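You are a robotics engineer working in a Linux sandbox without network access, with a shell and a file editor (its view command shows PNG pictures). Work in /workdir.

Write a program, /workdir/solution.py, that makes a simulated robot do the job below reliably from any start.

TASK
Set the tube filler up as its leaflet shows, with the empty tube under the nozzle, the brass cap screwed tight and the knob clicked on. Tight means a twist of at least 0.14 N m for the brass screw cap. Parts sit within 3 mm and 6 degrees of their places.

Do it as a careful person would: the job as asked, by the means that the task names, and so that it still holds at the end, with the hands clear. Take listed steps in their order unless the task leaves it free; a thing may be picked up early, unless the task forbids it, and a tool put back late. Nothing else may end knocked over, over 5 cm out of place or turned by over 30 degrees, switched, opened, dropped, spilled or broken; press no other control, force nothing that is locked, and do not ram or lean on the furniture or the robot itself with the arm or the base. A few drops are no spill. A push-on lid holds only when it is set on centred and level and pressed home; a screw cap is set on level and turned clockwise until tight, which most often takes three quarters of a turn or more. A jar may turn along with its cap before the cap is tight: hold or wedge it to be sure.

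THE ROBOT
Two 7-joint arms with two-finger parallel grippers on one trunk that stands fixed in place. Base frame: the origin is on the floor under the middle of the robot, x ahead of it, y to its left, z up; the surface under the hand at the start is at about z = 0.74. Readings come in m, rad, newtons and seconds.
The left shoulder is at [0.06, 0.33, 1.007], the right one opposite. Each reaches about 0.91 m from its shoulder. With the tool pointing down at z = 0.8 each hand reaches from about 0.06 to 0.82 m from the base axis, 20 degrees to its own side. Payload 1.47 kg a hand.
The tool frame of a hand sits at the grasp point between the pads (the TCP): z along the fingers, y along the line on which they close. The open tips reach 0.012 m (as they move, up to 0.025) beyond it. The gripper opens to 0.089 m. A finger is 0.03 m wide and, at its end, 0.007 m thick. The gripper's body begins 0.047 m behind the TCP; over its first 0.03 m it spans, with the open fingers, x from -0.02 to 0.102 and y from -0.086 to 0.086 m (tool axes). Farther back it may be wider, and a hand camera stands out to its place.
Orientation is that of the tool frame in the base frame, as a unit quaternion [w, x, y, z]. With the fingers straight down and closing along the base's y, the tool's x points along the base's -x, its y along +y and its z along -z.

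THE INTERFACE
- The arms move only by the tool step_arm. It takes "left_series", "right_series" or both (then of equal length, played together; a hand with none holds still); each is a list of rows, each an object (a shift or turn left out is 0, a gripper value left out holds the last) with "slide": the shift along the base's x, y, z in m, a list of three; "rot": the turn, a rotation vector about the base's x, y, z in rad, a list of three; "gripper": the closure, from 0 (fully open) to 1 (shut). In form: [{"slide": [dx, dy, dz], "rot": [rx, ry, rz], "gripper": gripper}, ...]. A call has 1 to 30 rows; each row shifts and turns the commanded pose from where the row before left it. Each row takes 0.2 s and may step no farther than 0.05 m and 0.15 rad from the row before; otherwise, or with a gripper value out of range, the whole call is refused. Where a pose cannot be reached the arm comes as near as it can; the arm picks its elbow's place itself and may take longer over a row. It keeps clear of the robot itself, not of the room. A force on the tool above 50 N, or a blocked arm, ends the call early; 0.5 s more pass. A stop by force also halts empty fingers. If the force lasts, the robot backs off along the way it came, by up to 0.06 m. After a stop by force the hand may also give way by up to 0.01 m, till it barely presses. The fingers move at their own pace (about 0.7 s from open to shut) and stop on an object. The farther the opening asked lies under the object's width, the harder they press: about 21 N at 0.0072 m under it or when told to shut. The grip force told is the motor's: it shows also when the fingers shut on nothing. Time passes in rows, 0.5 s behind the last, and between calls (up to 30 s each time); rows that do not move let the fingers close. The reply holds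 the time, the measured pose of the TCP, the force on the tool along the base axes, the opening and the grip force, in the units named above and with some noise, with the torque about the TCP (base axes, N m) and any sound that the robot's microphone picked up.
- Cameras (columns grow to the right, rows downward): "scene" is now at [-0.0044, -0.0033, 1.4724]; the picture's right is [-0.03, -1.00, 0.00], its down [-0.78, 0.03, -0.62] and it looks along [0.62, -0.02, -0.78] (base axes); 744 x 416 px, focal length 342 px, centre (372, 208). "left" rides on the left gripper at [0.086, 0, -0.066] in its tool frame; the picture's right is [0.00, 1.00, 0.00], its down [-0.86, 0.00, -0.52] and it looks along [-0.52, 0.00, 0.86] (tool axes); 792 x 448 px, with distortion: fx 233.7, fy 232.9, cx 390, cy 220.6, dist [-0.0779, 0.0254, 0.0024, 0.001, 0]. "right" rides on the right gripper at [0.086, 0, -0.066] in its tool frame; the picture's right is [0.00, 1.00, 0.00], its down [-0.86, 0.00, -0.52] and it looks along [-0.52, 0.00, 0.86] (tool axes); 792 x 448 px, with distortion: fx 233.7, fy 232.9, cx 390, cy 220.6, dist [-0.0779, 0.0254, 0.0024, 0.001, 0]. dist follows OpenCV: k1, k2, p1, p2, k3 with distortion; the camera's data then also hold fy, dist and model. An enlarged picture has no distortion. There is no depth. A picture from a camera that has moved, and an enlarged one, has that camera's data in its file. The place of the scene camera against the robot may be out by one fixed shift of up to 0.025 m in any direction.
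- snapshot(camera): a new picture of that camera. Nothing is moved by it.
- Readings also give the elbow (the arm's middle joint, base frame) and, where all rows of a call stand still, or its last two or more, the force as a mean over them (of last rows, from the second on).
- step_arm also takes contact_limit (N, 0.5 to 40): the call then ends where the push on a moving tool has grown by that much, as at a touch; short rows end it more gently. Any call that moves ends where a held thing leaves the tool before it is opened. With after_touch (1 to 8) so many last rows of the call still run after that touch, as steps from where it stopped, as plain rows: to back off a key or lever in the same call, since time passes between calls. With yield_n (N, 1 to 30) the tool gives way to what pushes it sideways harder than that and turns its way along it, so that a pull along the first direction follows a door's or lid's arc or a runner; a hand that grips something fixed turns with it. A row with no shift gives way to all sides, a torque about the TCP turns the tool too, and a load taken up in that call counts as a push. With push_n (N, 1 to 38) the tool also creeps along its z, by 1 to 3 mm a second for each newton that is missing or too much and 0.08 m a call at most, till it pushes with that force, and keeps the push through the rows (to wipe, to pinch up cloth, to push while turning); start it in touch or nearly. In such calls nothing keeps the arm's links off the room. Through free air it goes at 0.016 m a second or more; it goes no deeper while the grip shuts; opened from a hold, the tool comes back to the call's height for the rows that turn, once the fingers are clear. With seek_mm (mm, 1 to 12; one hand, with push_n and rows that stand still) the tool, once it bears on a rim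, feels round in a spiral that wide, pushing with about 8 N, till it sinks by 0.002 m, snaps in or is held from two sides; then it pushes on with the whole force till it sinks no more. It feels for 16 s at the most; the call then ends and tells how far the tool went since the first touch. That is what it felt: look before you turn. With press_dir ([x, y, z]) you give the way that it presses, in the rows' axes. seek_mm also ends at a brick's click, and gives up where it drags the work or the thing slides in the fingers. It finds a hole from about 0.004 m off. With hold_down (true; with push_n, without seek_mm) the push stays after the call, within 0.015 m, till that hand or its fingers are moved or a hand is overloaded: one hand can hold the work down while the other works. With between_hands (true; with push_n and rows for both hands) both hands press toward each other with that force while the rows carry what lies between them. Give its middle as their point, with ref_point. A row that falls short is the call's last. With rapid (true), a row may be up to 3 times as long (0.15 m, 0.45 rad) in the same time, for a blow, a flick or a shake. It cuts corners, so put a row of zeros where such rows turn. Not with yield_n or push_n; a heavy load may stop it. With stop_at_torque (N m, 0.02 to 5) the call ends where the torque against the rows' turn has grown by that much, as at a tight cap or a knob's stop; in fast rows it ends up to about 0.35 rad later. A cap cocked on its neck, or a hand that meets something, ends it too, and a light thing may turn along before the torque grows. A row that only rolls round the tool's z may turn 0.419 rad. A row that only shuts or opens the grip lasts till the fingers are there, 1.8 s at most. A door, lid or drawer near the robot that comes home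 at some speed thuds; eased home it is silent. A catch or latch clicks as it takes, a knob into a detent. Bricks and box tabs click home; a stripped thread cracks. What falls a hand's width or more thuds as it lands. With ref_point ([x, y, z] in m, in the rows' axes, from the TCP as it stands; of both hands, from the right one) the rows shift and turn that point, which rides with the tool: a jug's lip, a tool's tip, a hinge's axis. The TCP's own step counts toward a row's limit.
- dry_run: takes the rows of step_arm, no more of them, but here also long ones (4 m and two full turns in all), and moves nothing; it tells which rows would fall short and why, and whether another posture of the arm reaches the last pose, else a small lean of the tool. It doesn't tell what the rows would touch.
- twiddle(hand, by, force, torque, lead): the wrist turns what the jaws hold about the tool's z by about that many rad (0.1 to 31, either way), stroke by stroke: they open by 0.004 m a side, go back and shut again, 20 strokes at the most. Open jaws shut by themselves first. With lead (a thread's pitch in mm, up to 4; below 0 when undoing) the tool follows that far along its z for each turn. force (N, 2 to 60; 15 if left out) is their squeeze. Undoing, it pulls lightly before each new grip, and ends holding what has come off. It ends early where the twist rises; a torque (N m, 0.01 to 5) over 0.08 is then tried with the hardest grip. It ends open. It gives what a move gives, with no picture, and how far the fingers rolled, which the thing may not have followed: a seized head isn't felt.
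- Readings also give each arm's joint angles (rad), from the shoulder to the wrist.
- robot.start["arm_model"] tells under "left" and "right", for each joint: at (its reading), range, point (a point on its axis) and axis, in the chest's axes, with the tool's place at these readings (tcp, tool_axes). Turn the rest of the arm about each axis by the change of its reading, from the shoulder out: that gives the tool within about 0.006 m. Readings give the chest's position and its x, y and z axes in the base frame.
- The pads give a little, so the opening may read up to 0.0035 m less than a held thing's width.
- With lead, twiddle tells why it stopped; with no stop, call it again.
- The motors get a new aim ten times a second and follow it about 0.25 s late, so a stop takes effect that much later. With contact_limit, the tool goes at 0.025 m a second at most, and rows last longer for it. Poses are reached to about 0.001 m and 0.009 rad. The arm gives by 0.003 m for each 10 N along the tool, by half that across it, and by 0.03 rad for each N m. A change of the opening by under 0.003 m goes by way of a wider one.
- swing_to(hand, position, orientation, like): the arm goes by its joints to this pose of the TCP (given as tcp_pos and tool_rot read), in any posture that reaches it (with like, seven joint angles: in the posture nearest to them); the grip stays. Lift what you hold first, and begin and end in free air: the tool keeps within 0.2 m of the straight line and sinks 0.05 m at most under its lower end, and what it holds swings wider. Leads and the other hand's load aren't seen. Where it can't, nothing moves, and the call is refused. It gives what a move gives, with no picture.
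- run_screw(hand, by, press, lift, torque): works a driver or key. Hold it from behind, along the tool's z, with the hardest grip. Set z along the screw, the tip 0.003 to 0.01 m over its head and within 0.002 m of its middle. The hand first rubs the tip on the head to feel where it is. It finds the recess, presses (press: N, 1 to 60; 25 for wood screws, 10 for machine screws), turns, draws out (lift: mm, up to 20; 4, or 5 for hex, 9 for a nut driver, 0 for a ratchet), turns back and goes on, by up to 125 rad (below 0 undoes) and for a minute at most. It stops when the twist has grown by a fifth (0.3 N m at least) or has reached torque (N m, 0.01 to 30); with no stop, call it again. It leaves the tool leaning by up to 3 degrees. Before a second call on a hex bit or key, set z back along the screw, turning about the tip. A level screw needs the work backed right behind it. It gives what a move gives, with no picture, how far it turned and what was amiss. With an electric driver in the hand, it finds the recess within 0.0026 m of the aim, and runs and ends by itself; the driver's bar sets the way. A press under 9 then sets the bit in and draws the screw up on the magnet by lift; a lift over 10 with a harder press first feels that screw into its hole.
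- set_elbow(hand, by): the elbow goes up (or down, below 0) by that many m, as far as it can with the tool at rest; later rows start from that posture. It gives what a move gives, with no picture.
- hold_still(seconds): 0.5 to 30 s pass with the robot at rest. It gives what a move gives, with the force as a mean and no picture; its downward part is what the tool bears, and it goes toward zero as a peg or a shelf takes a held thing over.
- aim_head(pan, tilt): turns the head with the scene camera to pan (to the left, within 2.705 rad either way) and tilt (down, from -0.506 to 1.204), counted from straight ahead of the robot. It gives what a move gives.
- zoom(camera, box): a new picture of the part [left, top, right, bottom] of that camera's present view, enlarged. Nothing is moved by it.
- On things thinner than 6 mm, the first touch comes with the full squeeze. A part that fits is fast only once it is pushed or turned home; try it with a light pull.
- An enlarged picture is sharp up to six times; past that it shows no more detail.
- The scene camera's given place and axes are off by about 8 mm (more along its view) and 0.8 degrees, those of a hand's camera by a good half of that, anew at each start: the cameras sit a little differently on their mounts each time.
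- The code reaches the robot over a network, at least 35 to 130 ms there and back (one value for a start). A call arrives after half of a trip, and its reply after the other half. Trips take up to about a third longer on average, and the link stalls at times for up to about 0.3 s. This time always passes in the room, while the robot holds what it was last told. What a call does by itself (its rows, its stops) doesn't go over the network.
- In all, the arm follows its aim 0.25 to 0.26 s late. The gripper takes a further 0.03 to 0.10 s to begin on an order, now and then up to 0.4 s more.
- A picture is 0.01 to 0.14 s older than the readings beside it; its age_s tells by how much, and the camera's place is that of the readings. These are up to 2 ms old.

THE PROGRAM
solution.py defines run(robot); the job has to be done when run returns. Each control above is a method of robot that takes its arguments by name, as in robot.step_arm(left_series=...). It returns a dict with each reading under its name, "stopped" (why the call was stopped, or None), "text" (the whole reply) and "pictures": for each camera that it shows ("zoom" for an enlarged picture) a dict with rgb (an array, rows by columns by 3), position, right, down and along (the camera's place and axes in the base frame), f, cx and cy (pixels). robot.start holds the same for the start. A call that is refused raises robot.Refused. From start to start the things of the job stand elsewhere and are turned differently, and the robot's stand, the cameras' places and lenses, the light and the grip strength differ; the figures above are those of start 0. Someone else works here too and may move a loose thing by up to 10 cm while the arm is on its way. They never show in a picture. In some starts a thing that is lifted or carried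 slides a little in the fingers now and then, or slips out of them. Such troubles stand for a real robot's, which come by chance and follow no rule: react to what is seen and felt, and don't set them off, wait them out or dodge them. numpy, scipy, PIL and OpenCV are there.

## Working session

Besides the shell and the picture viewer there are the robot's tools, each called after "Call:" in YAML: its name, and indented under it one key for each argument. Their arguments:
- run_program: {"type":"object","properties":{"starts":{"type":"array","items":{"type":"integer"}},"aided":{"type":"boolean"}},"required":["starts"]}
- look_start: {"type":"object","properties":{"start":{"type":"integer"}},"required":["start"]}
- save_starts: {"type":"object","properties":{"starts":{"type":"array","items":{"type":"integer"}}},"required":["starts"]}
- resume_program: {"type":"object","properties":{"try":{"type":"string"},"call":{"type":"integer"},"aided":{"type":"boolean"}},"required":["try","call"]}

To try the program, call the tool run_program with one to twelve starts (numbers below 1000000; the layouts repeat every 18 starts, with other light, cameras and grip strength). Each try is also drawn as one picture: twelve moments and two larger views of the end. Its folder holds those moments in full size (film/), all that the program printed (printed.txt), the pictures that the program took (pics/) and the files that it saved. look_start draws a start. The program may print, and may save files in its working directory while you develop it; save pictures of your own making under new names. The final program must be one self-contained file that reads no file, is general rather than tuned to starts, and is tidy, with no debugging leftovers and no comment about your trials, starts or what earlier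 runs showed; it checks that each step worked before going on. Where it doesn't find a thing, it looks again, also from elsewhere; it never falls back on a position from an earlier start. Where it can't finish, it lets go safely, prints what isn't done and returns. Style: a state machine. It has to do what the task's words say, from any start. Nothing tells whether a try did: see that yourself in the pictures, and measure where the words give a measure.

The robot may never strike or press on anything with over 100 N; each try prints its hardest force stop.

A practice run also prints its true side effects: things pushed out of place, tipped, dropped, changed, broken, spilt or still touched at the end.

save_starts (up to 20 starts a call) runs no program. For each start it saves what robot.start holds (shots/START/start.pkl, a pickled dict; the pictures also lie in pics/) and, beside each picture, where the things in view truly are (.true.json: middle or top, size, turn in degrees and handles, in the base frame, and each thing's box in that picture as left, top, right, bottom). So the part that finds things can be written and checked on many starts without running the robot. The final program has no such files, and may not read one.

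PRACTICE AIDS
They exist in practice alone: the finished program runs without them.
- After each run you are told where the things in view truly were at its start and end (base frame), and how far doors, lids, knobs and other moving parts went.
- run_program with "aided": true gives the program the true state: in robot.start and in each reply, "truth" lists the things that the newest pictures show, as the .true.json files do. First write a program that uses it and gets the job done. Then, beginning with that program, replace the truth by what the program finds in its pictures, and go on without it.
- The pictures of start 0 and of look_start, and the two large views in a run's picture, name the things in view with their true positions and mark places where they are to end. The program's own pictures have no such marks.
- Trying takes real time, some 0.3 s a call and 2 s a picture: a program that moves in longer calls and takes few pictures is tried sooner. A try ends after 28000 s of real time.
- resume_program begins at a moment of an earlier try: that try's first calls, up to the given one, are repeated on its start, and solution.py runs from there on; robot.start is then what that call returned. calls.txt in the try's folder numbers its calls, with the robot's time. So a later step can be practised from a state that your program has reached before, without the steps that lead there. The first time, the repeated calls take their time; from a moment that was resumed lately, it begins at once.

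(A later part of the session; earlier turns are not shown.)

```bash
cd /workdir && ls && ls runs | tail -20 && wc -l src/*.py dev/*.py && cat build.sh && cat src/a_head.py
```

```text
build.sh
dev
mont.py
pics
runs
shots
solution.py
src
start0
004_start0
005_start0
006_start0
007_start1
007_start10
007_start11
007_start13
007_start17
007_start2
007_start3
007_start4
007_start6
007_start8
008_start0
009_start0
010_start0
011_start0
012_start0
013_start0
013_start3
   308 src/a_head.py
   258 src/b_vision.py
   210 src/c_motion.py
   270 src/d_plan.py
   590 src/e_job.py
    52 dev/base.py
    20 dev/e1.py
    26 dev/e2.py
    40 dev/e3.py
    13 dev/e4.py
   118 dev/e5.py
    16 dev/e6.py
    17 dev/tools.py
    81 dev/trace.py
   180 dev/vis.py
  2199 total
#!/bin/bash
cd /workdir; cat src/[a-z]_*.py "$@" > solution.py; python3 -c "import ast;ast.parse(open('solution.py').read())"
"""Sets the tube filler up as its leaflet shows.

The order is: socket, tube, yoke, nozzle, barrel, piston, screw cap, knob. Things are found by
matching their outlines to the edges in the pictures, and the cameras are calibrated on the
filler's base. A state machine (Job) takes each part from finding it to checking it in its place.
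A pose is a pair (position, rotation matrix) in the base frame; shapes are given in mm.
"""
from collections import Counter
from dataclasses import dataclass, field
from functools import lru_cache
from itertools import product

import cv2
import numpy as np
from scipy import ndimage
from scipy.spatial.transform import Rotation

MM = 1e-3
UP = np.array([0.0, 0.0, 1.0])
TABLE_Z = 0.74
WORK_AREA = (0.22, 0.90), (-0.50, 0.56)
SIDE = {"left": 1, "right": -1}
FULL_GAP = 0.089
SQUEEZE = 9 * MM
CAP_TORQUE = 0.22
THREAD_PITCH_MM = 2.0


# ---------------------------------------------------------------- geometry

def turn(vector):
    return cv2.Rodrigues(np.asarray(vector, float))[0]


def spin(angle):
    return turn(UP * angle)


def rotvec(matrix):
    return Rotation.from_matrix(matrix).as_rotvec()


def unit(v):
    v = np.asarray(v, float)
    return v / (np.linalg.norm(v, axis=-1, keepdims=True) + 1e-12)


def length(v):
    return float(np.linalg.norm(v))


def ramp(x, zero, one):
    return np.clip((x - zero) / (one - zero), 0, 1)


def compose(a, b):
    return a[0] + a[1] @ b[0], a[1] @ b[1]


def invert(a):
    return -a[1].T @ a[0], a[1].T


def shifted(pose, by):
    return pose[0] + by, pose[1]


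def between(a, b, t):
    return a[0] + (b[0] - a[0]) * t, a[1] @ turn(rotvec(a[1].T @ b[1]) * t)


def placed(points, pose):
    return points @ pose[1].T + pose[0]


def angle_between(a, b):
    return float(np.arccos(np.clip(a @ b, -1, 1)))


def tilt_of(pose):
    return angle_between(pose[1][:, 2], UP)


def yaw_of(matrix):
    return float(np.arctan2(matrix[1, 0], matrix[0, 0]))


def wrap(angle):
    return (angle + np.pi) % (2 * np.pi) - np.pi


DOWN = np.diag([-1.0, 1.0, -1.0])
HAND_CAMERA = np.array([0.086, 0.0, -0.066]), turn([0, -0.5463, 0]) @ spin(np.pi / 2)


class Lathe:
    """A turned solid: its outline (r, z) from the foot up, and further circles on its faces.

    The outline's corners listed in faint show no usable edge."""

    def __init__(self, outline, marks=(), at=(0, 0), faint=()):
        self.r, self.z = np.array(outline, float).T * MM
        self.z = self.z + np.arange(len(self.z)) * 1e-9
        self.circles = np.array([c for i, c in enumerate(outline) if i not in faint] + list(marks)) * MM
        self.at = np.array([at[0], at[1], 0]) * MM
        self.low = self.at + (-self.r.max(), -self.r.max(), self.z[0])
        self.high = self.at + (self.r.max(), self.r.max(), self.z[-1])

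    def inside(self, points, grow):
        p = points - self.at
        radii = [np.interp(p[..., 2] + s * grow, self.z, self.r, left=-1, right=-1) for s in (1, -1)]
        radius = np.minimum(*radii) if grow < 0 else np.maximum(*radii)
        return np.hypot(p[..., 0], p[..., 1]) < radius + grow

    def edges(self, eye, n):
        """Points and tangents of the circles, and of the contour as seen from eye."""
        eye = eye - self.at
        a = np.arange(n) * 2 * np.pi / n
        ring = np.c_[np.cos(a), np.sin(a), 0 * a]
        points, tangents, valid = [], [], []
        for r, z in self.circles:
            every = 1 if r > 8 * MM else 2
            points.append(r * ring[::every] + UP * z)
            tangents.append(np.cross(UP, ring[::every]))
            valid.append(np.ones(len(points[-1]), bool))
        for r0, z0, r1, z1 in zip(self.r, self.z, self.r[1:], self.z[1:]):
            count = int(min(z1 - z0, 0.06) / 0.1 * n)
            c = (r0 + (r1 - r0) / (z1 - z0) * (eye[2] - z0)) / max(np.hypot(eye[0], eye[1]), 1e-6)
            for s in (1, -1) if count else ():
                b = np.arctan2(eye[1], eye[0]) + s * np.arccos(np.clip(c, -1, 1))
                p0, p1 = (np.array([r * np.cos(b), r * np.sin(b), z]) for r, z in ((r0, z0), (r1, z1)))
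                points.append(p0 + (np.arange(count)[:, None] + 0.5) / count * (p1 - p0))
                tangents.append(np.tile(unit(p1 - p0), (count, 1)))
                valid.append(np.full(count, abs(c) < 1))
        return np.vstack(points) + self.at, np.vstack(tangents), np.concatenate(valid)

    def skin(self):
        """Points all over the surface, a few mm apart."""
        r, z = np.r_[0, self.r, 0], np.r_[self.z[0], self.z, self.z[-1]]
        rings = []
        for i in range(len(r) - 1):
            for t in np.arange(0, 1, 4 * MM / max(np.hypot(r[i + 1] - r[i], z[i + 1] - z[i]), 4 * MM)):
                radius = r[i] + t * (r[i + 1] - r[i])
                a = np.linspace(0, 2 * np.pi, int(radius * 1800) + 1, endpoint=False)
                rings.append(np.c_[radius * np.cos(a), radius * np.sin(a), 0 * a + z[i] + t * (z[i + 1] - z[i])])
        return np.vstack(rings) + self.at


class Block:
    """A box between two corners, with circles (x, y, r) on its top."""

    def __init__(self, low, high, marks=(), foot_shows=True):
        self.low, self.high = np.minimum(low, high) * MM, np.maximum(low, high) * MM
        self.marks = np.array(marks, float).reshape(-1, 3) * MM
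        self.levels = (self.high[2], self.low[2]) if foot_shows else (self.high[2],)
        self.corners = np.array(list(product(*zip(self.low, self.high))))

    def inside(self, points, grow):
        return np.all((points > self.low - grow) & (points < self.high + grow), axis=-1)

    def distance(self, points):
        d = np.maximum(self.low - points, points - self.high)
        return np.linalg.norm(np.maximum(d, 0), axis=-1) + np.minimum(d.max(axis=-1), 0)

    def edges(self, eye, n):
        points, tangents = [], []
        t = np.linspace(0.06, 0.94, n // 2)
        for z in self.levels:
            for i in (0, 1):
                for side in (self.low, self.high):
                    p = np.full((len(t), 3), z)
                    p[:, i] = self.low[i] + t * (self.high[i] - self.low[i])
                    p[:, 1 - i] = side[1 - i]
                    points.append(p)
                    tangents.append(np.tile(np.eye(3)[i], (len(t), 1)))
        a = np.arange(n // 2) * 4 * np.pi / n
        for x, y, r in self.marks:
            points.append(np.c_[x + r * np.cos(a), y + r * np.sin(a), self.high[2] + 0 * a])
            tangents.append(np.c_[-np.sin(a), np.cos(a), 0 * a])
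        points = np.vstack(points)
        return points, np.vstack(tangents), np.ones(len(points), bool)

    def skin(self):
        axes = [np.linspace(a, b, int((b - a) / (4 * MM)) + 2) for a, b in zip(self.low, self.high)]
        points = np.stack(np.meshgrid(*axes), -1).reshape(-1, 3)
        return points[~self.inside(points, -1e-6)]


def edges(solids, pose, eye, n):
    p, R = pose
    points, tangents, valid = (np.concatenate(x) for x in zip(*(s.edges((eye - p) @ R, n) for s in solids)))
    return points @ R.T + p, tangents @ R.T, valid


SIGHT_STEPS = np.r_[np.arange(0.5, 8, 0.5), np.arange(8, 260, 3.0)] * MM


def hidden(points, eye, solids, pose, grow):
    """Which points lie behind these solids, as seen from eye."""
    p, R = pose
    points, eye = (points - p) @ R, (eye - p) @ R
    toward, far = unit(eye - points), np.linalg.norm(eye - points, axis=1, keepdims=True)
    out = np.zeros(len(points), bool)
    for solid in solids:
        aside = np.linalg.norm(np.cross((solid.low + solid.high) / 2 - points, toward), axis=1)
        near = ~out & (aside < length(solid.high - solid.low) / 2 + MM)
        rays = points[near, None] + toward[near, None] * np.minimum(SIGHT_STEPS, far[near] - 0.03)[..., None]
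        out[near] = solid.inside(rays, grow).any(axis=1)
    return out


def finger_reach(gap):
    """How far the finger tips lie beyond the TCP at this opening."""
    return float(np.interp(gap / MM, [10, 32, 46, 56, 70, 89], [25.1, 24.7, 23.4, 22.0, 18.8, 12.0])) * MM


@lru_cache(maxsize=64)
def fingers(gap):
    """The two fingers with their links, in the tool frame."""
    y, tip = gap / 2 / MM, finger_reach(gap) / MM
    return [Block((-x, s * y0, tip - z0), (x, s * y1, tip - z1)) for s in (1, -1) for x, y0, y1, z0, z1 in (
        (15, y, y + 7, 7, 0), (15, y, y + 13, 42, 7), (10, y, y + 22, 56, 40), (8, y, y + 43, 92, 52))]


HAND_BODY = [Block((-22, -50, -100), (22, 50, -47)), Block((-36, -50, -160), (36, 50, -100)),
             Block((-42, -42, -300), (42, 42, -160)), Block((-56, -18, -135), (-22, 18, -82))]
CAMERA_BODY = [Block((70, -16, -108), (118, 16, -60)), Block((25, -8, -140), (90, 8, -85))]


# ---------------------------------------------------------------- the kit

@dataclass(eq=False)
class Thing:
    """A shape, with z up from its foot. For the parts to be fitted, in mm and degrees:

    width: across the grip; grip: height of the point that the fingers pinch;
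    bites: how far the finger tips may reach past that point;
    entry, seat: height of the foot above the base's foot where it can first touch, and when home;
    rests: the tilts at which it lies steadily on the bench."""
    name: str
    colour: str
    solids: list
    width: float = 0
    grip: float = 0
    bites: tuple = ()
    entry: float = 0
    seat: float = 0
    rests: tuple = (0,)
    skin: np.ndarray = field(init=False)
    core: np.ndarray = field(init=False)

    def __post_init__(self):
        self.width, self.grip, self.entry, self.seat = (v * MM for v in (self.width, self.grip, self.entry, self.seat))
        self.bites, self.rests = np.array(self.bites) * MM, np.radians(self.rests)
        self.skin = np.vstack([s.skin() for s in self.solids])
        self.box = Block(self.skin.min(0) / MM, self.skin.max(0) / MM)
        self.height = float(self.skin[:, 2].max())
        self.radius = float(np.linalg.norm(self.skin[:, :2], axis=1).max())
        self.round = isinstance(self.solids[0], Lathe)
        points = np.random.default_rng(0).uniform(self.skin.min(0), self.skin.max(0), (4000, 3))
        self.core = points[self.solids[0].inside(points, -1.5 * MM)][:24]

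    def middle(self, pose):
        return placed(UP * self.height / 2, pose)

    def lowest(self, pose):
        return float(placed(self.skin, pose)[:, 2].min())

    def resting(self, R, level):
        """The pose with this rotation that rests on a level, with the middle over x = y = 0."""
        return UP * (level - (self.skin @ R[2]).min()) - R[:, 2] * (1, 1, 0) * self.height / 2, R

    def stances(self, level, tilts):
        """The resting poses at these tilts, turned every way that makes a difference."""
        turns = [(tilt, yaw) for tilt in tilts for yaw in (
            np.arange(0, 2 * np.pi if self is RACK else np.pi, 0.1) if not self.round
            else np.arange(0, 2 * np.pi, np.pi / 12) if np.sin(tilt) > 0.1 else [0])]
        return [self.resting(spin(yaw) @ turn([0, tilt, 0]), level) for tilt, yaw in turns]


POSTS = [Lathe([(7, 12), (7, 108), (4, 108), (4, 119), (3, 120)], at=(0, y), faint=(0, 2, 3)) for y in (55, -55)]
BASE = Thing("base", "red", [Block((-49.8, -79.8, 0), (49.8, 79.8, 11.7), foot_shows=False),
                             Lathe([(21.7, 12), (21.7, 20)], [(16.7, 20)], faint=(0,)), *POSTS])
RACK = Thing("rack", "wood", [Block((-21.8, -57.8, 0), (21.8, 57.8, 33.6), [(0, -28, 12.8), (0, 32, 11)])])
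SOCKET = Thing("tube socket", "black", [Lathe([(15, 0), (16, 1), (16, 40.8), (15, 42)], [(11.1, 42)], faint=(0,))],
               width=32, grip=29, bites=(11, 6, 2), entry=20, seat=14, rests=(0, 90, 180))
TUBE = Thing("empty tube", "pale", [Lathe([(7.2, 0), (7.2, 11), (6, 12), (10, 16), (10, 82)], faint=(1, 2))],
             width=20, grip=62, bites=(13, 5, 0), entry=56, seat=19, rests=(90,))
YOKE = Thing("yoke", "red", [Block((-24, -68, 0), (24, 68, 8), [(0, 55, 4.5), (0, -55, 4.5), (0, 0, 12.5)])],
             width=48, grip=4, bites=(10, 2.4), entry=120, seat=108)
NOZZLE = Thing("brass nozzle", "brass", [Lathe(
    [(3, 0), (4.5, 14), (12, 18.5), (12, 26), (26, 26), (26, 32), (19.65, 32), (19.65, 39.3), (18.3, 40.6)],
    faint=(1, 3))], width=52, grip=29, bites=(10, 5, 2), entry=116, seat=90, rests=(48.5, 90, 180))
BARREL = Thing("steel barrel", "pale", [Lathe([(23, 0), (23, 62)], [(20.4, 62), (20.4, 0)])],
               width=46, grip=36, bites=(12, 5), entry=131, seat=122, rests=(0, 90, 180))
PISTON = Thing("piston", "pale", [Lathe(
    [(18.6, 0), (19.6, 1), (19.6, 13), (18.6, 14), (6, 14), (6, 81), (4.8, 82)], faint=(0, 3))],
    width=12, grip=70, bites=(13, 5, 0), entry=184, seat=130.7, rests=(0, 101.3))
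CAP = Thing("brass screw cap", "brass", [Lathe(
    [(27.8, 0), (27.8, 13.8), (26.9, 14.9)], [(6.4, 14.9), (23.5, 0)], faint=(1,))],
    width=56, grip=7.5, bites=(5, 2), entry=213, seat=178.7, rests=(0, 90, 180))
KNOB = Thing("palm knob", "black", [Lathe(
    [(11, 0), (11, 7.2), (18, 12), (18, 20.9), (15, 24)], [(6.2, 0)], faint=(1,))],
    width=36, grip=16.5, bites=(11, 4.5), entry=213, seat=201, rests=(0, 59.7, 90, 180))
PARTS = [SOCKET, TUBE, YOKE, NOZZLE, BARREL, PISTON, CAP, KNOB]
TUBE_IN_RACK = np.array([0, 32, 4]) * MM, np.eye(3)
YOKE_STAND = 12 * MM
CAP_TIGHT = 174.6 * MM
```

```bash
cd /workdir && cat src/b_vision.py
```

```text
# ---------------------------------------------------------------- seeing

class View:
    """An enlarged picture with its camera's pose. mount corrects that pose (shift and turn)."""

    def __init__(self, picture, pose, mount, blockers=()):
        self.rgb = picture["rgb"]
        self.f = picture["f"]
        self.centre = np.array([picture["cx"], picture["cy"]]) - 0.5
        self.given = pose
        self.blockers = list(blockers)
        self.cache = {}
        self.remount(mount)

    def remount(self, mount):
        self.eye, self.R = compose(self.given, (mount[:3], turn(mount[3:])))

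    def project(self, points):
        v = (points - self.eye) @ self.R
        return v[..., :2] / np.maximum(v[..., 2:], 1e-3) * self.f + self.centre

    def on_plane(self, uv, z):
        rays = np.c_[(uv - self.centre) / self.f, np.ones(len(uv))] @ self.R.T
        return self.eye + rays * (z - self.eye[2]) / np.minimum(rays[:, 2:], -1e-3)

    def pixel_size(self, point):
        return max(float((point - self.eye) @ self.R[:, 2]), 0.02) / self.f

    def shows(self, uv):
        h, w = self.rgb.shape[:2]
        return np.all((uv > 3) & (uv < (w - 4, h - 4)), axis=-1)

    def blocked(self, points, blockers=()):
        """Which points are out of the picture, or behind the hand or these (solids, pose)."""
        out = ~self.shows(self.project(points))
        for solids, pose in self.blockers + list(blockers):
            if not out.all():
                out[~out] = hidden(points[~out], self.eye, solids, pose, 0.7 * MM)
        return out

    def normals(self, points, tangents):
        uv = self.project(points)
        t = unit(self.project(points + tangents * 1e-4) - uv)
        return uv, np.stack([-t[..., 1], t[..., 0]], -1)

    @staticmethod
    def sample(image, uv):
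        uv = uv.astype(np.float32)
        return cv2.remap(image, uv[..., 0], uv[..., 1], cv2.INTER_LINEAR)

    def gradient(self):
        if "gradient" not in self.cache:
            image = cv2.GaussianBlur(np.log(self.rgb.astype(np.float32) + 40), (0, 0), 1.0)
            self.cache["gradient"] = [cv2.Sobel(image, cv2.CV_32F, d, 1 - d, ksize=1, scale=1.25) for d in (1, 0)]
        return self.cache["gradient"]

    def grain(self, blur):
        """For each pixel, the direction of the edge nearby as (cos, sin) of twice its angle."""
        if blur not in self.cache:
            gx, gy = self.gradient()
            xx, yy, xy = ((a * b).mean(-1) for a, b in ((gx, gx), (gy, gy), (gx, gy)))
            floor = 0.03 ** 2 + 4 * float(np.percentile(xx + yy, 30))
            tensor = np.dstack([xx - yy, 2 * xy]) / (xx + yy + floor)[..., None]
            self.cache[blur] = cv2.GaussianBlur(tensor.astype(np.float32), (0, 0), blur)
        return self.cache[blur]

    def colour(self, name):
        """For each pixel, how well it fits the named colour (0 to 1)."""
        if name not in self.cache:
            r, g, b = np.moveaxis(cv2.GaussianBlur(self.rgb.astype(np.float32) + 6, (0, 0), 1.0), -1, 0)
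            light = (r + g + b) / np.percentile(r + g + b, 80)
            warm, ruddy, green = np.log(r / b), np.log(r * b / g ** 2), np.log(g ** 2 / (r * b))
            grey = ramp(warm, 0.45, 0.25) * ramp(warm, -0.7, -0.5) * ramp(green, 0.35, 0.2)
            maps = {"red": ramp(warm, 0.2, 0.4) * ramp(ruddy, 0.2, 0.4),
                    "brass": ramp(warm, 0.5, 0.8) * ramp(green, 0.1, 0.3),
                    "wood": ramp(warm, 0.2, 0.35) * ramp(ruddy, 0.3, 0.15) * ramp(green, 0.5, 0.3),
                    "black": ramp(light, 0.72, 0.55) * grey,
                    "pale": ramp(light, 0.25, 0.4) * np.maximum(grey, 0.6 * ramp(warm, -0.5, -0.3)),
                    "bench": np.maximum(ramp(light, 0.45, 0.55) * grey, ramp(green, 0.2, 0.3) * ramp(warm, 0.1, 0))}
            self.cache.update({k: v.astype(np.float32) for k, v in maps.items()})
        return self.cache[name]

    def near_edges(self, pixels):
        """For each pixel, whether there is an edge within so many pixels."""
        if "calm" not in self.cache:
            calm = np.linalg.norm(self.grain(1.0), axis=-1) < 0.25
            self.cache["calm"] = cv2.distanceTransform(calm.astype(np.uint8), cv2.DIST_L2, 3)
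        return (self.cache["calm"] < pixels).astype(np.float32)

    def nearest_edges(self, uv, normal, reach):
        """For each point, the edge across its normal that lies near and is clear; and its weight."""
        s = np.arange(-np.ceil(reach) - 1, np.ceil(reach) + 1.1, 0.5)
        gx, gy = (self.sample(g, uv[:, None] + normal[:, None] * s[:, None]) for g in self.gradient())
        g = np.sqrt(((gx * normal[:, :1, None] + gy * normal[:, 1:, None]) ** 2).mean(-1))
        peak = (g[:, 1:-1] >= g[:, :-2]) & (g[:, 1:-1] > g[:, 2:])
        k = (peak * np.minimum(g[:, 1:-1], 0.25) * np.exp(-1.5 * (s[1:-1] / reach) ** 2)).argmax(1) + 1
        i = np.arange(len(k))
        a, b, c = g[i, k - 1], g[i, k], g[i, k + 1]
        offset = s[k] + 0.25 * np.clip((a - c) / np.minimum(a - 2 * b + c, -1e-9), -1, 1)
        return uv + normal * offset[:, None], ramp(b, 0.02, 0.12) * peak[i, k - 1]


def outline(view, thing, pose, n, blockers=()):
    """The thing's edge points and tangents, and which of them the view shows."""
    points, tangents, seen = edges(thing.solids, pose, view.eye, n)
    seen &= ~hidden(points, view.eye, thing.solids, pose, -0.15 * MM)
    seen[seen] = ~view.blocked(points[seen], blockers)
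    return points, tangents, seen


def fit(scene, x, spread, reaches):
    """Adjusts x until the outlines lie on the pictures' edges.

    scene(x) lists (view, thing, pose, blockers); spread is how far each x may be off;
    reaches are the search widths in pixels, one for each round."""
    x, spread = np.array(x, float), np.array(spread, float)
    first = x.copy()
    for reach in reaches:
        matches = []
        for view, thing, pose, blockers in scene(x):
            points, tangents, seen = outline(view, thing, pose, 48, blockers)
            uv, normal = view.normals(points[seen], tangents[seen])
            matches.append((seen, normal, *(view.nearest_edges(uv, normal, reach) if len(uv) else (uv, uv[:, 0]))))

        def misses(y):
            return np.concatenate([
                ((view.project(edges(thing.solids, pose, view.eye, 48)[0][seen]) - target) * normal).sum(1)
                for (view, thing, pose, _), (seen, normal, target, _) in zip(scene(y), matches)])

        miss = misses(x)
        slope = np.stack([(misses(x + 1e-3 * spread * e) - miss) / 1e-3 for e in np.eye(len(x))], 1)
        clear = np.concatenate([m[3] for m in matches])
        step = np.zeros(len(x))
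        for _ in range(6):
            w = 0.2 * clear / (1 + ((miss + slope @ step) / (0.45 * reach)) ** 2) ** 2
            step = -np.linalg.solve(slope.T @ (slope * w[:, None]) + np.eye(len(x)),
                                    slope.T @ (w * miss) + (x - first) / spread)
        x = x + step * spread
    return x


def agreement(view, points, tangents, shifts, blur):
    """For each shift and each edge point, how well (-1 to 1) the picture shows that edge."""
    normal = view.normals(points, tangents)[1]
    wanted = np.c_[normal[:, 0] ** 2 - normal[:, 1] ** 2, 2 * normal[:, 0] * normal[:, 1]]
    return (view.sample(view.grain(blur), view.project(points + shifts[:, None])) * wanted).sum(-1)


def scores(view, thing, pose, shifts, grid, blockers=()):
    """How well (0 to 1) the picture fits the thing at pose, shifted by each of shifts (grid apart)."""
    points, tangents, facing = edges(thing.solids, pose, view.eye, 32)
    facing &= ~hidden(points, view.eye, thing.solids, pose, -0.15 * MM)
    seen = np.flatnonzero(facing)[~view.blocked(points[facing], blockers)]
    core = placed(thing.core, pose)
    core = core[~view.blocked(core, blockers)]
    if len(seen) < 12 or len(core) < 1:
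        return np.zeros(len(shifts))
    blur = float(np.clip(round(0.7 * grid / view.pixel_size(pose[0])) / 2, 0.5, 8))
    edge = agreement(view, points[seen], tangents[seen], shifts, blur).mean(1)
    tint = view.sample(view.colour(thing.colour), view.project(core + shifts[:, None])).mean(1)
    return edge * tint * ramp(len(seen) / facing.sum(), 0.05, 0.45)


def score(view, thing, pose, blockers=()):
    return float(scores(view, thing, pose, np.zeros((1, 3)), 0, blockers)[0])


def evidence(view, thing, pose, blockers=()):
    """The edges that are there less those that are not: tells apart poses of the same silhouette."""
    points, tangents, seen = outline(view, thing, pose, 48, blockers)
    return float((agreement(view, points[seen], tangents[seen], np.zeros((1, 3)), 0.5) - 0.3).sum()) if seen.any() else 0


def lattice(x_range, y_range, grid):
    x, y = np.meshgrid(*(np.arange(a, b + 1e-9, grid) for a, b in (x_range, y_range)))
    return np.c_[x.ravel(), y.ravel(), np.zeros(x.size)]


def around(point, by):
    return (point[0] - by, point[0] + by), (point[1] - by, point[1] + by)


def settle(view, thing, pose, spread, span, blockers=(), axes=np.eye(3)):
    """The pose nearby that fits best. spread: for the shifts along and the turns about the axes."""
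    free = np.flatnonzero(spread)
    pivot = thing.middle(pose)

    def moved(x):
        d = np.zeros(6)
        d[free] = x
        R = turn(axes @ d[3:])
        return pivot + axes @ d[:3] + R @ (pose[0] - pivot), R @ pose[1]

    wide = max(span / view.pixel_size(pivot), 3)
    reaches = np.r_[np.geomspace(wide, 2, 3 + int(np.log2(wide))), 1.5]
    return moved(fit(lambda x: [(view, thing, moved(x), blockers)], np.zeros(len(free)),
                     np.array(spread)[free], reaches))


def search(view, thing, stances, area, keep=3, grid=3 * MM, blockers=()):
    """The best (score, pose) for the thing anywhere in area; stances are poses at x = y = 0."""
    cells = lattice(*area, grid)
    middles = cells + thing.middle(stances[0])
    busy = view.near_edges(1.2 * thing.radius / view.pixel_size(middles.mean(0)))
    cells = cells[np.concatenate([view.sample(busy, view.project(some[:, None]))[:, 0] > 0.5
                                  for some in np.array_split(middles, len(cells) // 30000 + 1)])]
    if not len(cells):
        return []
    tile = 0.15 * length(view.eye - middles.mean(0))
    hits = []
    for stance in stances:
        core = placed(thing.core[:6], stance)
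        tint = np.concatenate([view.sample(view.colour(thing.colour), view.project(core + some[:, None])).mean(1)
                               for some in np.array_split(cells, len(cells) // 30000 + 1)])
        likely = cells[tint > 0.35]
        tiles = np.floor((likely[:, :2] - cells[:, :2].min(0)) / tile) @ (1, 1000)
        for t in np.unique(tiles):
            group = likely[tiles == t]
            middle = group.mean(0)
            s = scores(view, thing, shifted(stance, middle), group - middle, grid)
            for _ in range(2):
                best = group[s.argmax()]
                hits.append((s.max(), shifted(stance, best)))
                s[np.linalg.norm(group - best, axis=1) < 0.02] = -1
    found, tried = [], []
    for rough, pose in sorted(hits, key=lambda h: -h[0]):
        if len(tried) >= 2 * keep + 2 or rough < 0.08:
            break
        if all(length(pose[0] - p) > 0.008 or length(pose[1][:, 2] - R[:, 2]) > 0.4 for p, R in tried):
            tried.append(pose)
            fine = lattice(*around((0, 0), grid), grid / 4)
            pose = shifted(pose, fine[scores(view, thing, pose, fine, grid / 4, blockers).argmax()])
            turns = not thing.round or abs(pose[1][2, 2]) < 0.99
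            pose = settle(view, thing, pose, [2 * MM, 2 * MM, 0, 0, 0, 0.1 * turns], (1 + 2 * turns) * MM, blockers)
            found.append((score(view, thing, pose, blockers), pose))
    return sorted(found, key=lambda h: -h[0])[:keep]


def clutter(view, where, level):
    """Points on whatever stands on the bench besides the known things, taken to be low at its rim."""
    def disc(size):
        return cv2.getStructuringElement(cv2.MORPH_ELLIPSE, (size, size))

    known = np.zeros(view.rgb.shape[:2], np.uint8)
    for thing, pose in where.items():
        cv2.fillConvexPoly(known, cv2.convexHull(view.project(placed(thing.skin, pose)).astype(np.int32)), 1)
    unknown = 1 - cv2.dilate(known, disc(15))
    taken = (np.linalg.norm(view.grain(0.5), axis=-1) > 0.45) | (view.colour("bench") < 0.1)
    taken = cv2.morphologyEx(taken.astype(np.uint8) * unknown, cv2.MORPH_CLOSE, disc(23)) * unknown
    taken = cv2.morphologyEx(taken, cv2.MORPH_OPEN, disc(15))
    step = 0.012
    points = np.stack(np.mgrid[0.3:1.1:step, -0.62:0.62:step, level:level + 0.26:step], -1)
    uv = np.clip(np.round(view.project(points)).astype(int), 0, np.array(taken.shape[::-1]) - 1)
    solid = np.logical_and.accumulate(taken[uv[..., 1], uv[..., 0]] > 0, axis=2)
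    inward = ndimage.distance_transform_edt(solid[..., 0]) * step
    solid &= solid[..., 2:3] & (points[..., 2] - level < 0.05 + 1.6 * inward[..., None])
    return points[solid & ~ndimage.binary_erosion(solid, border_value=1)]
```

```bash
cd /workdir && cat src/c_motion.py
```

```text
# ---------------------------------------------------------------- moving

class Trouble(Exception):
    """A step did not go as planned."""


class Kinematics:
    """The joints of one arm, to tell which poses it reaches with its elbow up."""

    def __init__(self, model, chest):
        self.at, self.range = np.array(model["at"]), np.array(model["range"])
        self.points = placed(np.array(model["point"]), chest)
        self.axes = unit(model["axis"]) @ chest[1].T
        axes = Rotation.from_matrix(np.array(model["tool_axes"]).T).as_matrix()
        self.tool = compose(chest, (np.array(model["tcp"]), axes))
        self.shoulder = self.points[0]

    def chain(self, q):
        """The tool's pose, and each joint's place and axis."""
        pose, points, axes = (np.zeros(3), np.eye(3)), [], []
        for point, axis, angle in zip(self.points, self.axes, q - self.at):
            R = turn(axis * angle)
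            points.append(pose[0] + pose[1] @ point)
            axes.append(pose[1] @ axis)
            pose = compose(pose, (point - R @ point, R))
        return compose(pose, self.tool), np.array(points), np.array(axes)

    def forearm(self, q):
        points = self.chain(q)[1]
        return np.linspace(points[5], points[3], 5)[:4]

    def solve_near(self, pose, q):
        """Joint angles near q for this tool pose, with the elbow not stretched; or None."""
        if length(pose[0] - 0.247 * pose[1][:, 2] - self.shoulder) > 0.74:
            return None
        q, free = q.copy(), [0, 1, 3, 4, 5, 6]
        for _ in range(30):
            (p, R), points, axes = self.chain(q)
            miss = np.r_[pose[0] - p, 0.3 * rotvec(pose[1] @ R.T)]
            if length(miss) < 2e-4:
                return q if q[3] > 0.6 else None
            J = np.c_[np.cross(axes, p - points), 0.3 * axes][free].T
            step = J.T @ np.linalg.solve(J @ J.T + 2e-4 * np.eye(6), miss)
            q[free] += step * min(1, 0.5 / np.abs(step).max())
        return None

    def solve(self, pose):
        """Joint angles for this tool pose, well within their ranges, or None."""
        out = pose[0] - 0.17 * pose[1][:, 2] - self.shoulder
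        q = np.array([self.axes[0, 2] * np.arctan2(out[1], out[0]), 0.3, 0, 1.5, 0, 1.2, 0])
        (_, R), _, axes = self.chain(q)
        x, y, z, w = Rotation.from_matrix(R.T @ pose[1]).as_quat()
        q[6] = np.sign(axes[6] @ R[:, 2]) * wrap(2 * np.arctan2(z, w))
        q = self.solve_near(pose, q)
        if q is None:
            return None
        q[[4, 6]] = wrap(q[[4, 6]])
        inside = np.all((q > self.range[:, 0] + 0.25) & (q < self.range[:, 1] - 0.25))
        return q if inside and q[3] > 0.65 and q[5] > 0.25 else None


def line(a, b):
    """A straight path: it gives the tool's pose for t from 0 to 1."""
    return lambda t: between(a, b, t)


def paces(path, step, turn_step):
    """Into how many even steps a path has to be cut."""
    poses = [path(t) for t in np.linspace(0, 1, 7)]
    return int(np.ceil(1e-9 + 6 * max(max(length(b[0] - a[0]) / step, length(rotvec(b[1] @ a[1].T)) / turn_step)
                                      for a, b in zip(poses, poses[1:]))))


class Body:
    """The robot's arms and cameras, with the latest readings."""

    def __init__(self, robot):
        self.robot = robot
        self.readings = robot.start
        chest = np.array(robot.start["chest position"]), np.array(robot.start["chest axes"]).T
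        self.arms = {hand: Kinematics(robot.start["arm_model"][hand], chest) for hand in SIDE}
        self.lenses = dict(robot.start["pictures"])
        self.mounts = {camera: np.zeros(6) for camera in self.lenses}
        self.carried = {}
        self.heard = ""
        self.settled = False

    def call(self, name, **arguments):
        try:
            reply = getattr(self.robot, name)(**arguments)
        except self.robot.Refused as reason:
            raise Trouble(f"{name} was refused: {reason}") from None
        if "left_tcp_pos" in reply:
            self.readings = reply
            self.heard += str(reply.get("heard", ""))
            self.settled = name == "hold_still"
            for hand, part in list(self.carried.items()):
                if not self.grips(hand, part):
                    del self.carried[hand]
                    raise Trouble(f"the {part.name} slipped out of the {hand} hand")
        return reply

    def rest(self):
        if not self.settled:
            self.call("hold_still", seconds=0.5)

    def pose(self, hand):
        w, x, y, z = self.readings[hand + "_tool_rot"]
        return np.array(self.readings[hand + "_tcp_pos"]), Rotation.from_quat([x, y, z, w]).as_matrix()

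    def gap(self, hand):
        return self.readings[hand + "_finger_gap"]

    def grips(self, hand, part):
        return -4.5 * MM < self.gap(hand) - part.width < 3 * MM

    def joints(self, hand):
        return np.array(self.readings[hand + "_joint angles"])

    def weight(self, hand):
        """What the hand bears, in N."""
        return -self.call("hold_still", seconds=3.0)[hand + "_mean force"][2]

    def rows(self, hand, rows, **options):
        """Plays the rows; returns why they were stopped, or None."""
        for i in range(0, len(rows), 30):
            stopped = self.call("step_arm", **{hand + "_series": rows[i:i + 30]}, **options)["stopped"]
            if stopped:
                return stopped
        return None

    def grip(self, hand, gap):
        self.carried.pop(hand, None)
        self.rows(hand, [{"gripper": float(np.clip(1 - gap / FULL_GAP, 0, 1))}])

    def follow(self, hand, path, step=0.03, **options):
        n = paces(path, step, 0.11)
        t = np.r_[0.3, np.arange(1, n + 1) - 0.15, n] / n if n > 2 else np.arange(1, n + 1) / n
        poses = [self.pose(hand)] + [path(s) for s in t]
        return self.rows(hand, [{"slide": (b[0] - a[0]).tolist(), "rot": rotvec(b[1] @ a[1].T).tolist()}
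                                for a, b in zip(poses, poses[1:])], **options)

    def glide(self, hand, goal, step=0.03, **options):
        return self.follow(hand, line(self.pose(hand), goal), step, **options)

    def feel(self, hand, goal, limit):
        """Goes slowly toward the goal; tells whether a touch of this force came first."""
        return "force" in (self.glide(hand, goal, 0.004, contact_limit=limit) or "")

    def miss(self, hand, goal):
        p, R = self.pose(hand)
        return max(length(goal[0] - p), 0.08 * length(rotvec(goal[1] @ R.T)))

    def move(self, hand, goal, within=4 * MM, step=0.03):
        """Glides through free air to the goal, and makes sure of being there."""
        for _ in range(4):
            if self.miss(hand, goal) < within:
                return
            self.expect_free(hand, self.glide(hand, goal, step))
        if self.miss(hand, goal) > max(within, 2 * MM):
            raise Trouble(f"the {hand} hand does not reach its aim")

    def travel(self, hand, paths):
        for path in paths:
            if self.miss(hand, path(1)) > 2 * MM:
                self.expect_free(hand, self.follow(hand, path))
                if self.miss(hand, path(1)) > 0.03:
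                    raise Trouble(f"the {hand} hand fell short on its way")
                self.move(hand, path(1))

    @staticmethod
    def expect_free(hand, stopped):
        if stopped and "held thing" not in stopped:
            raise Trouble(f"the {hand} hand was {stopped}")

    def swing(self, hand, goal):
        """Goes to the goal by the joints, which brings the arm into its elbow-up posture."""
        x, y, z, w = Rotation.from_matrix(goal[1]).as_quat()
        self.call("swing_to", hand=hand, position=goal[0].tolist(), orientation=[w, x, y, z],
                  like=self.arms[hand].solve(goal).tolist())
        self.move(hand, goal)

    def aim_head(self, pan, tilt):
        self.call("aim_head", pan=pan, tilt=tilt)
        self.rest()
        self.lenses["scene"] = self.call("snapshot", camera="scene")["pictures"]["scene"]

    def camera_pose(self, camera, picture):
        if camera in SIDE:
            return compose(self.pose(camera), HAND_CAMERA)
        axes = np.array([picture[k] for k in ("right", "down", "along")]).T
        return np.array(picture["position"]), Rotation.from_matrix(axes).as_matrix()

    def look(self, camera, points, margin=0.0):
        """An enlarged picture that takes in these points, with a margin round them."""
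        if camera in SIDE:
            self.rest()
        lens = self.lenses[camera]
        size = np.array(lens["rgb"].shape[1::-1])
        points = np.vstack([np.asarray(points) + margin * np.array(d) for d in product((-1, 1), (-1, 1), (0,))])
        uv = View(lens, self.camera_pose(camera, lens), self.mounts[camera]).project(points)
        low, high = np.clip(uv.min(0), 0, size), np.clip(uv.max(0), 0, size)
        half = size * max(((high - low) / size).max(), 1 / 6) / 2
        middle = np.clip((low + high) / 2, half, size - half)
        box = np.round(np.r_[middle - half, middle + half]).astype(int).tolist()
        picture = self.call("zoom", camera=camera, box=box)["pictures"]["zoom"]
        blockers = [(fingers(self.gap(camera)) + HAND_BODY, self.pose(camera))] if camera in SIDE else []
        return View(picture, self.camera_pose(camera, picture), self.mounts[camera], blockers)
```

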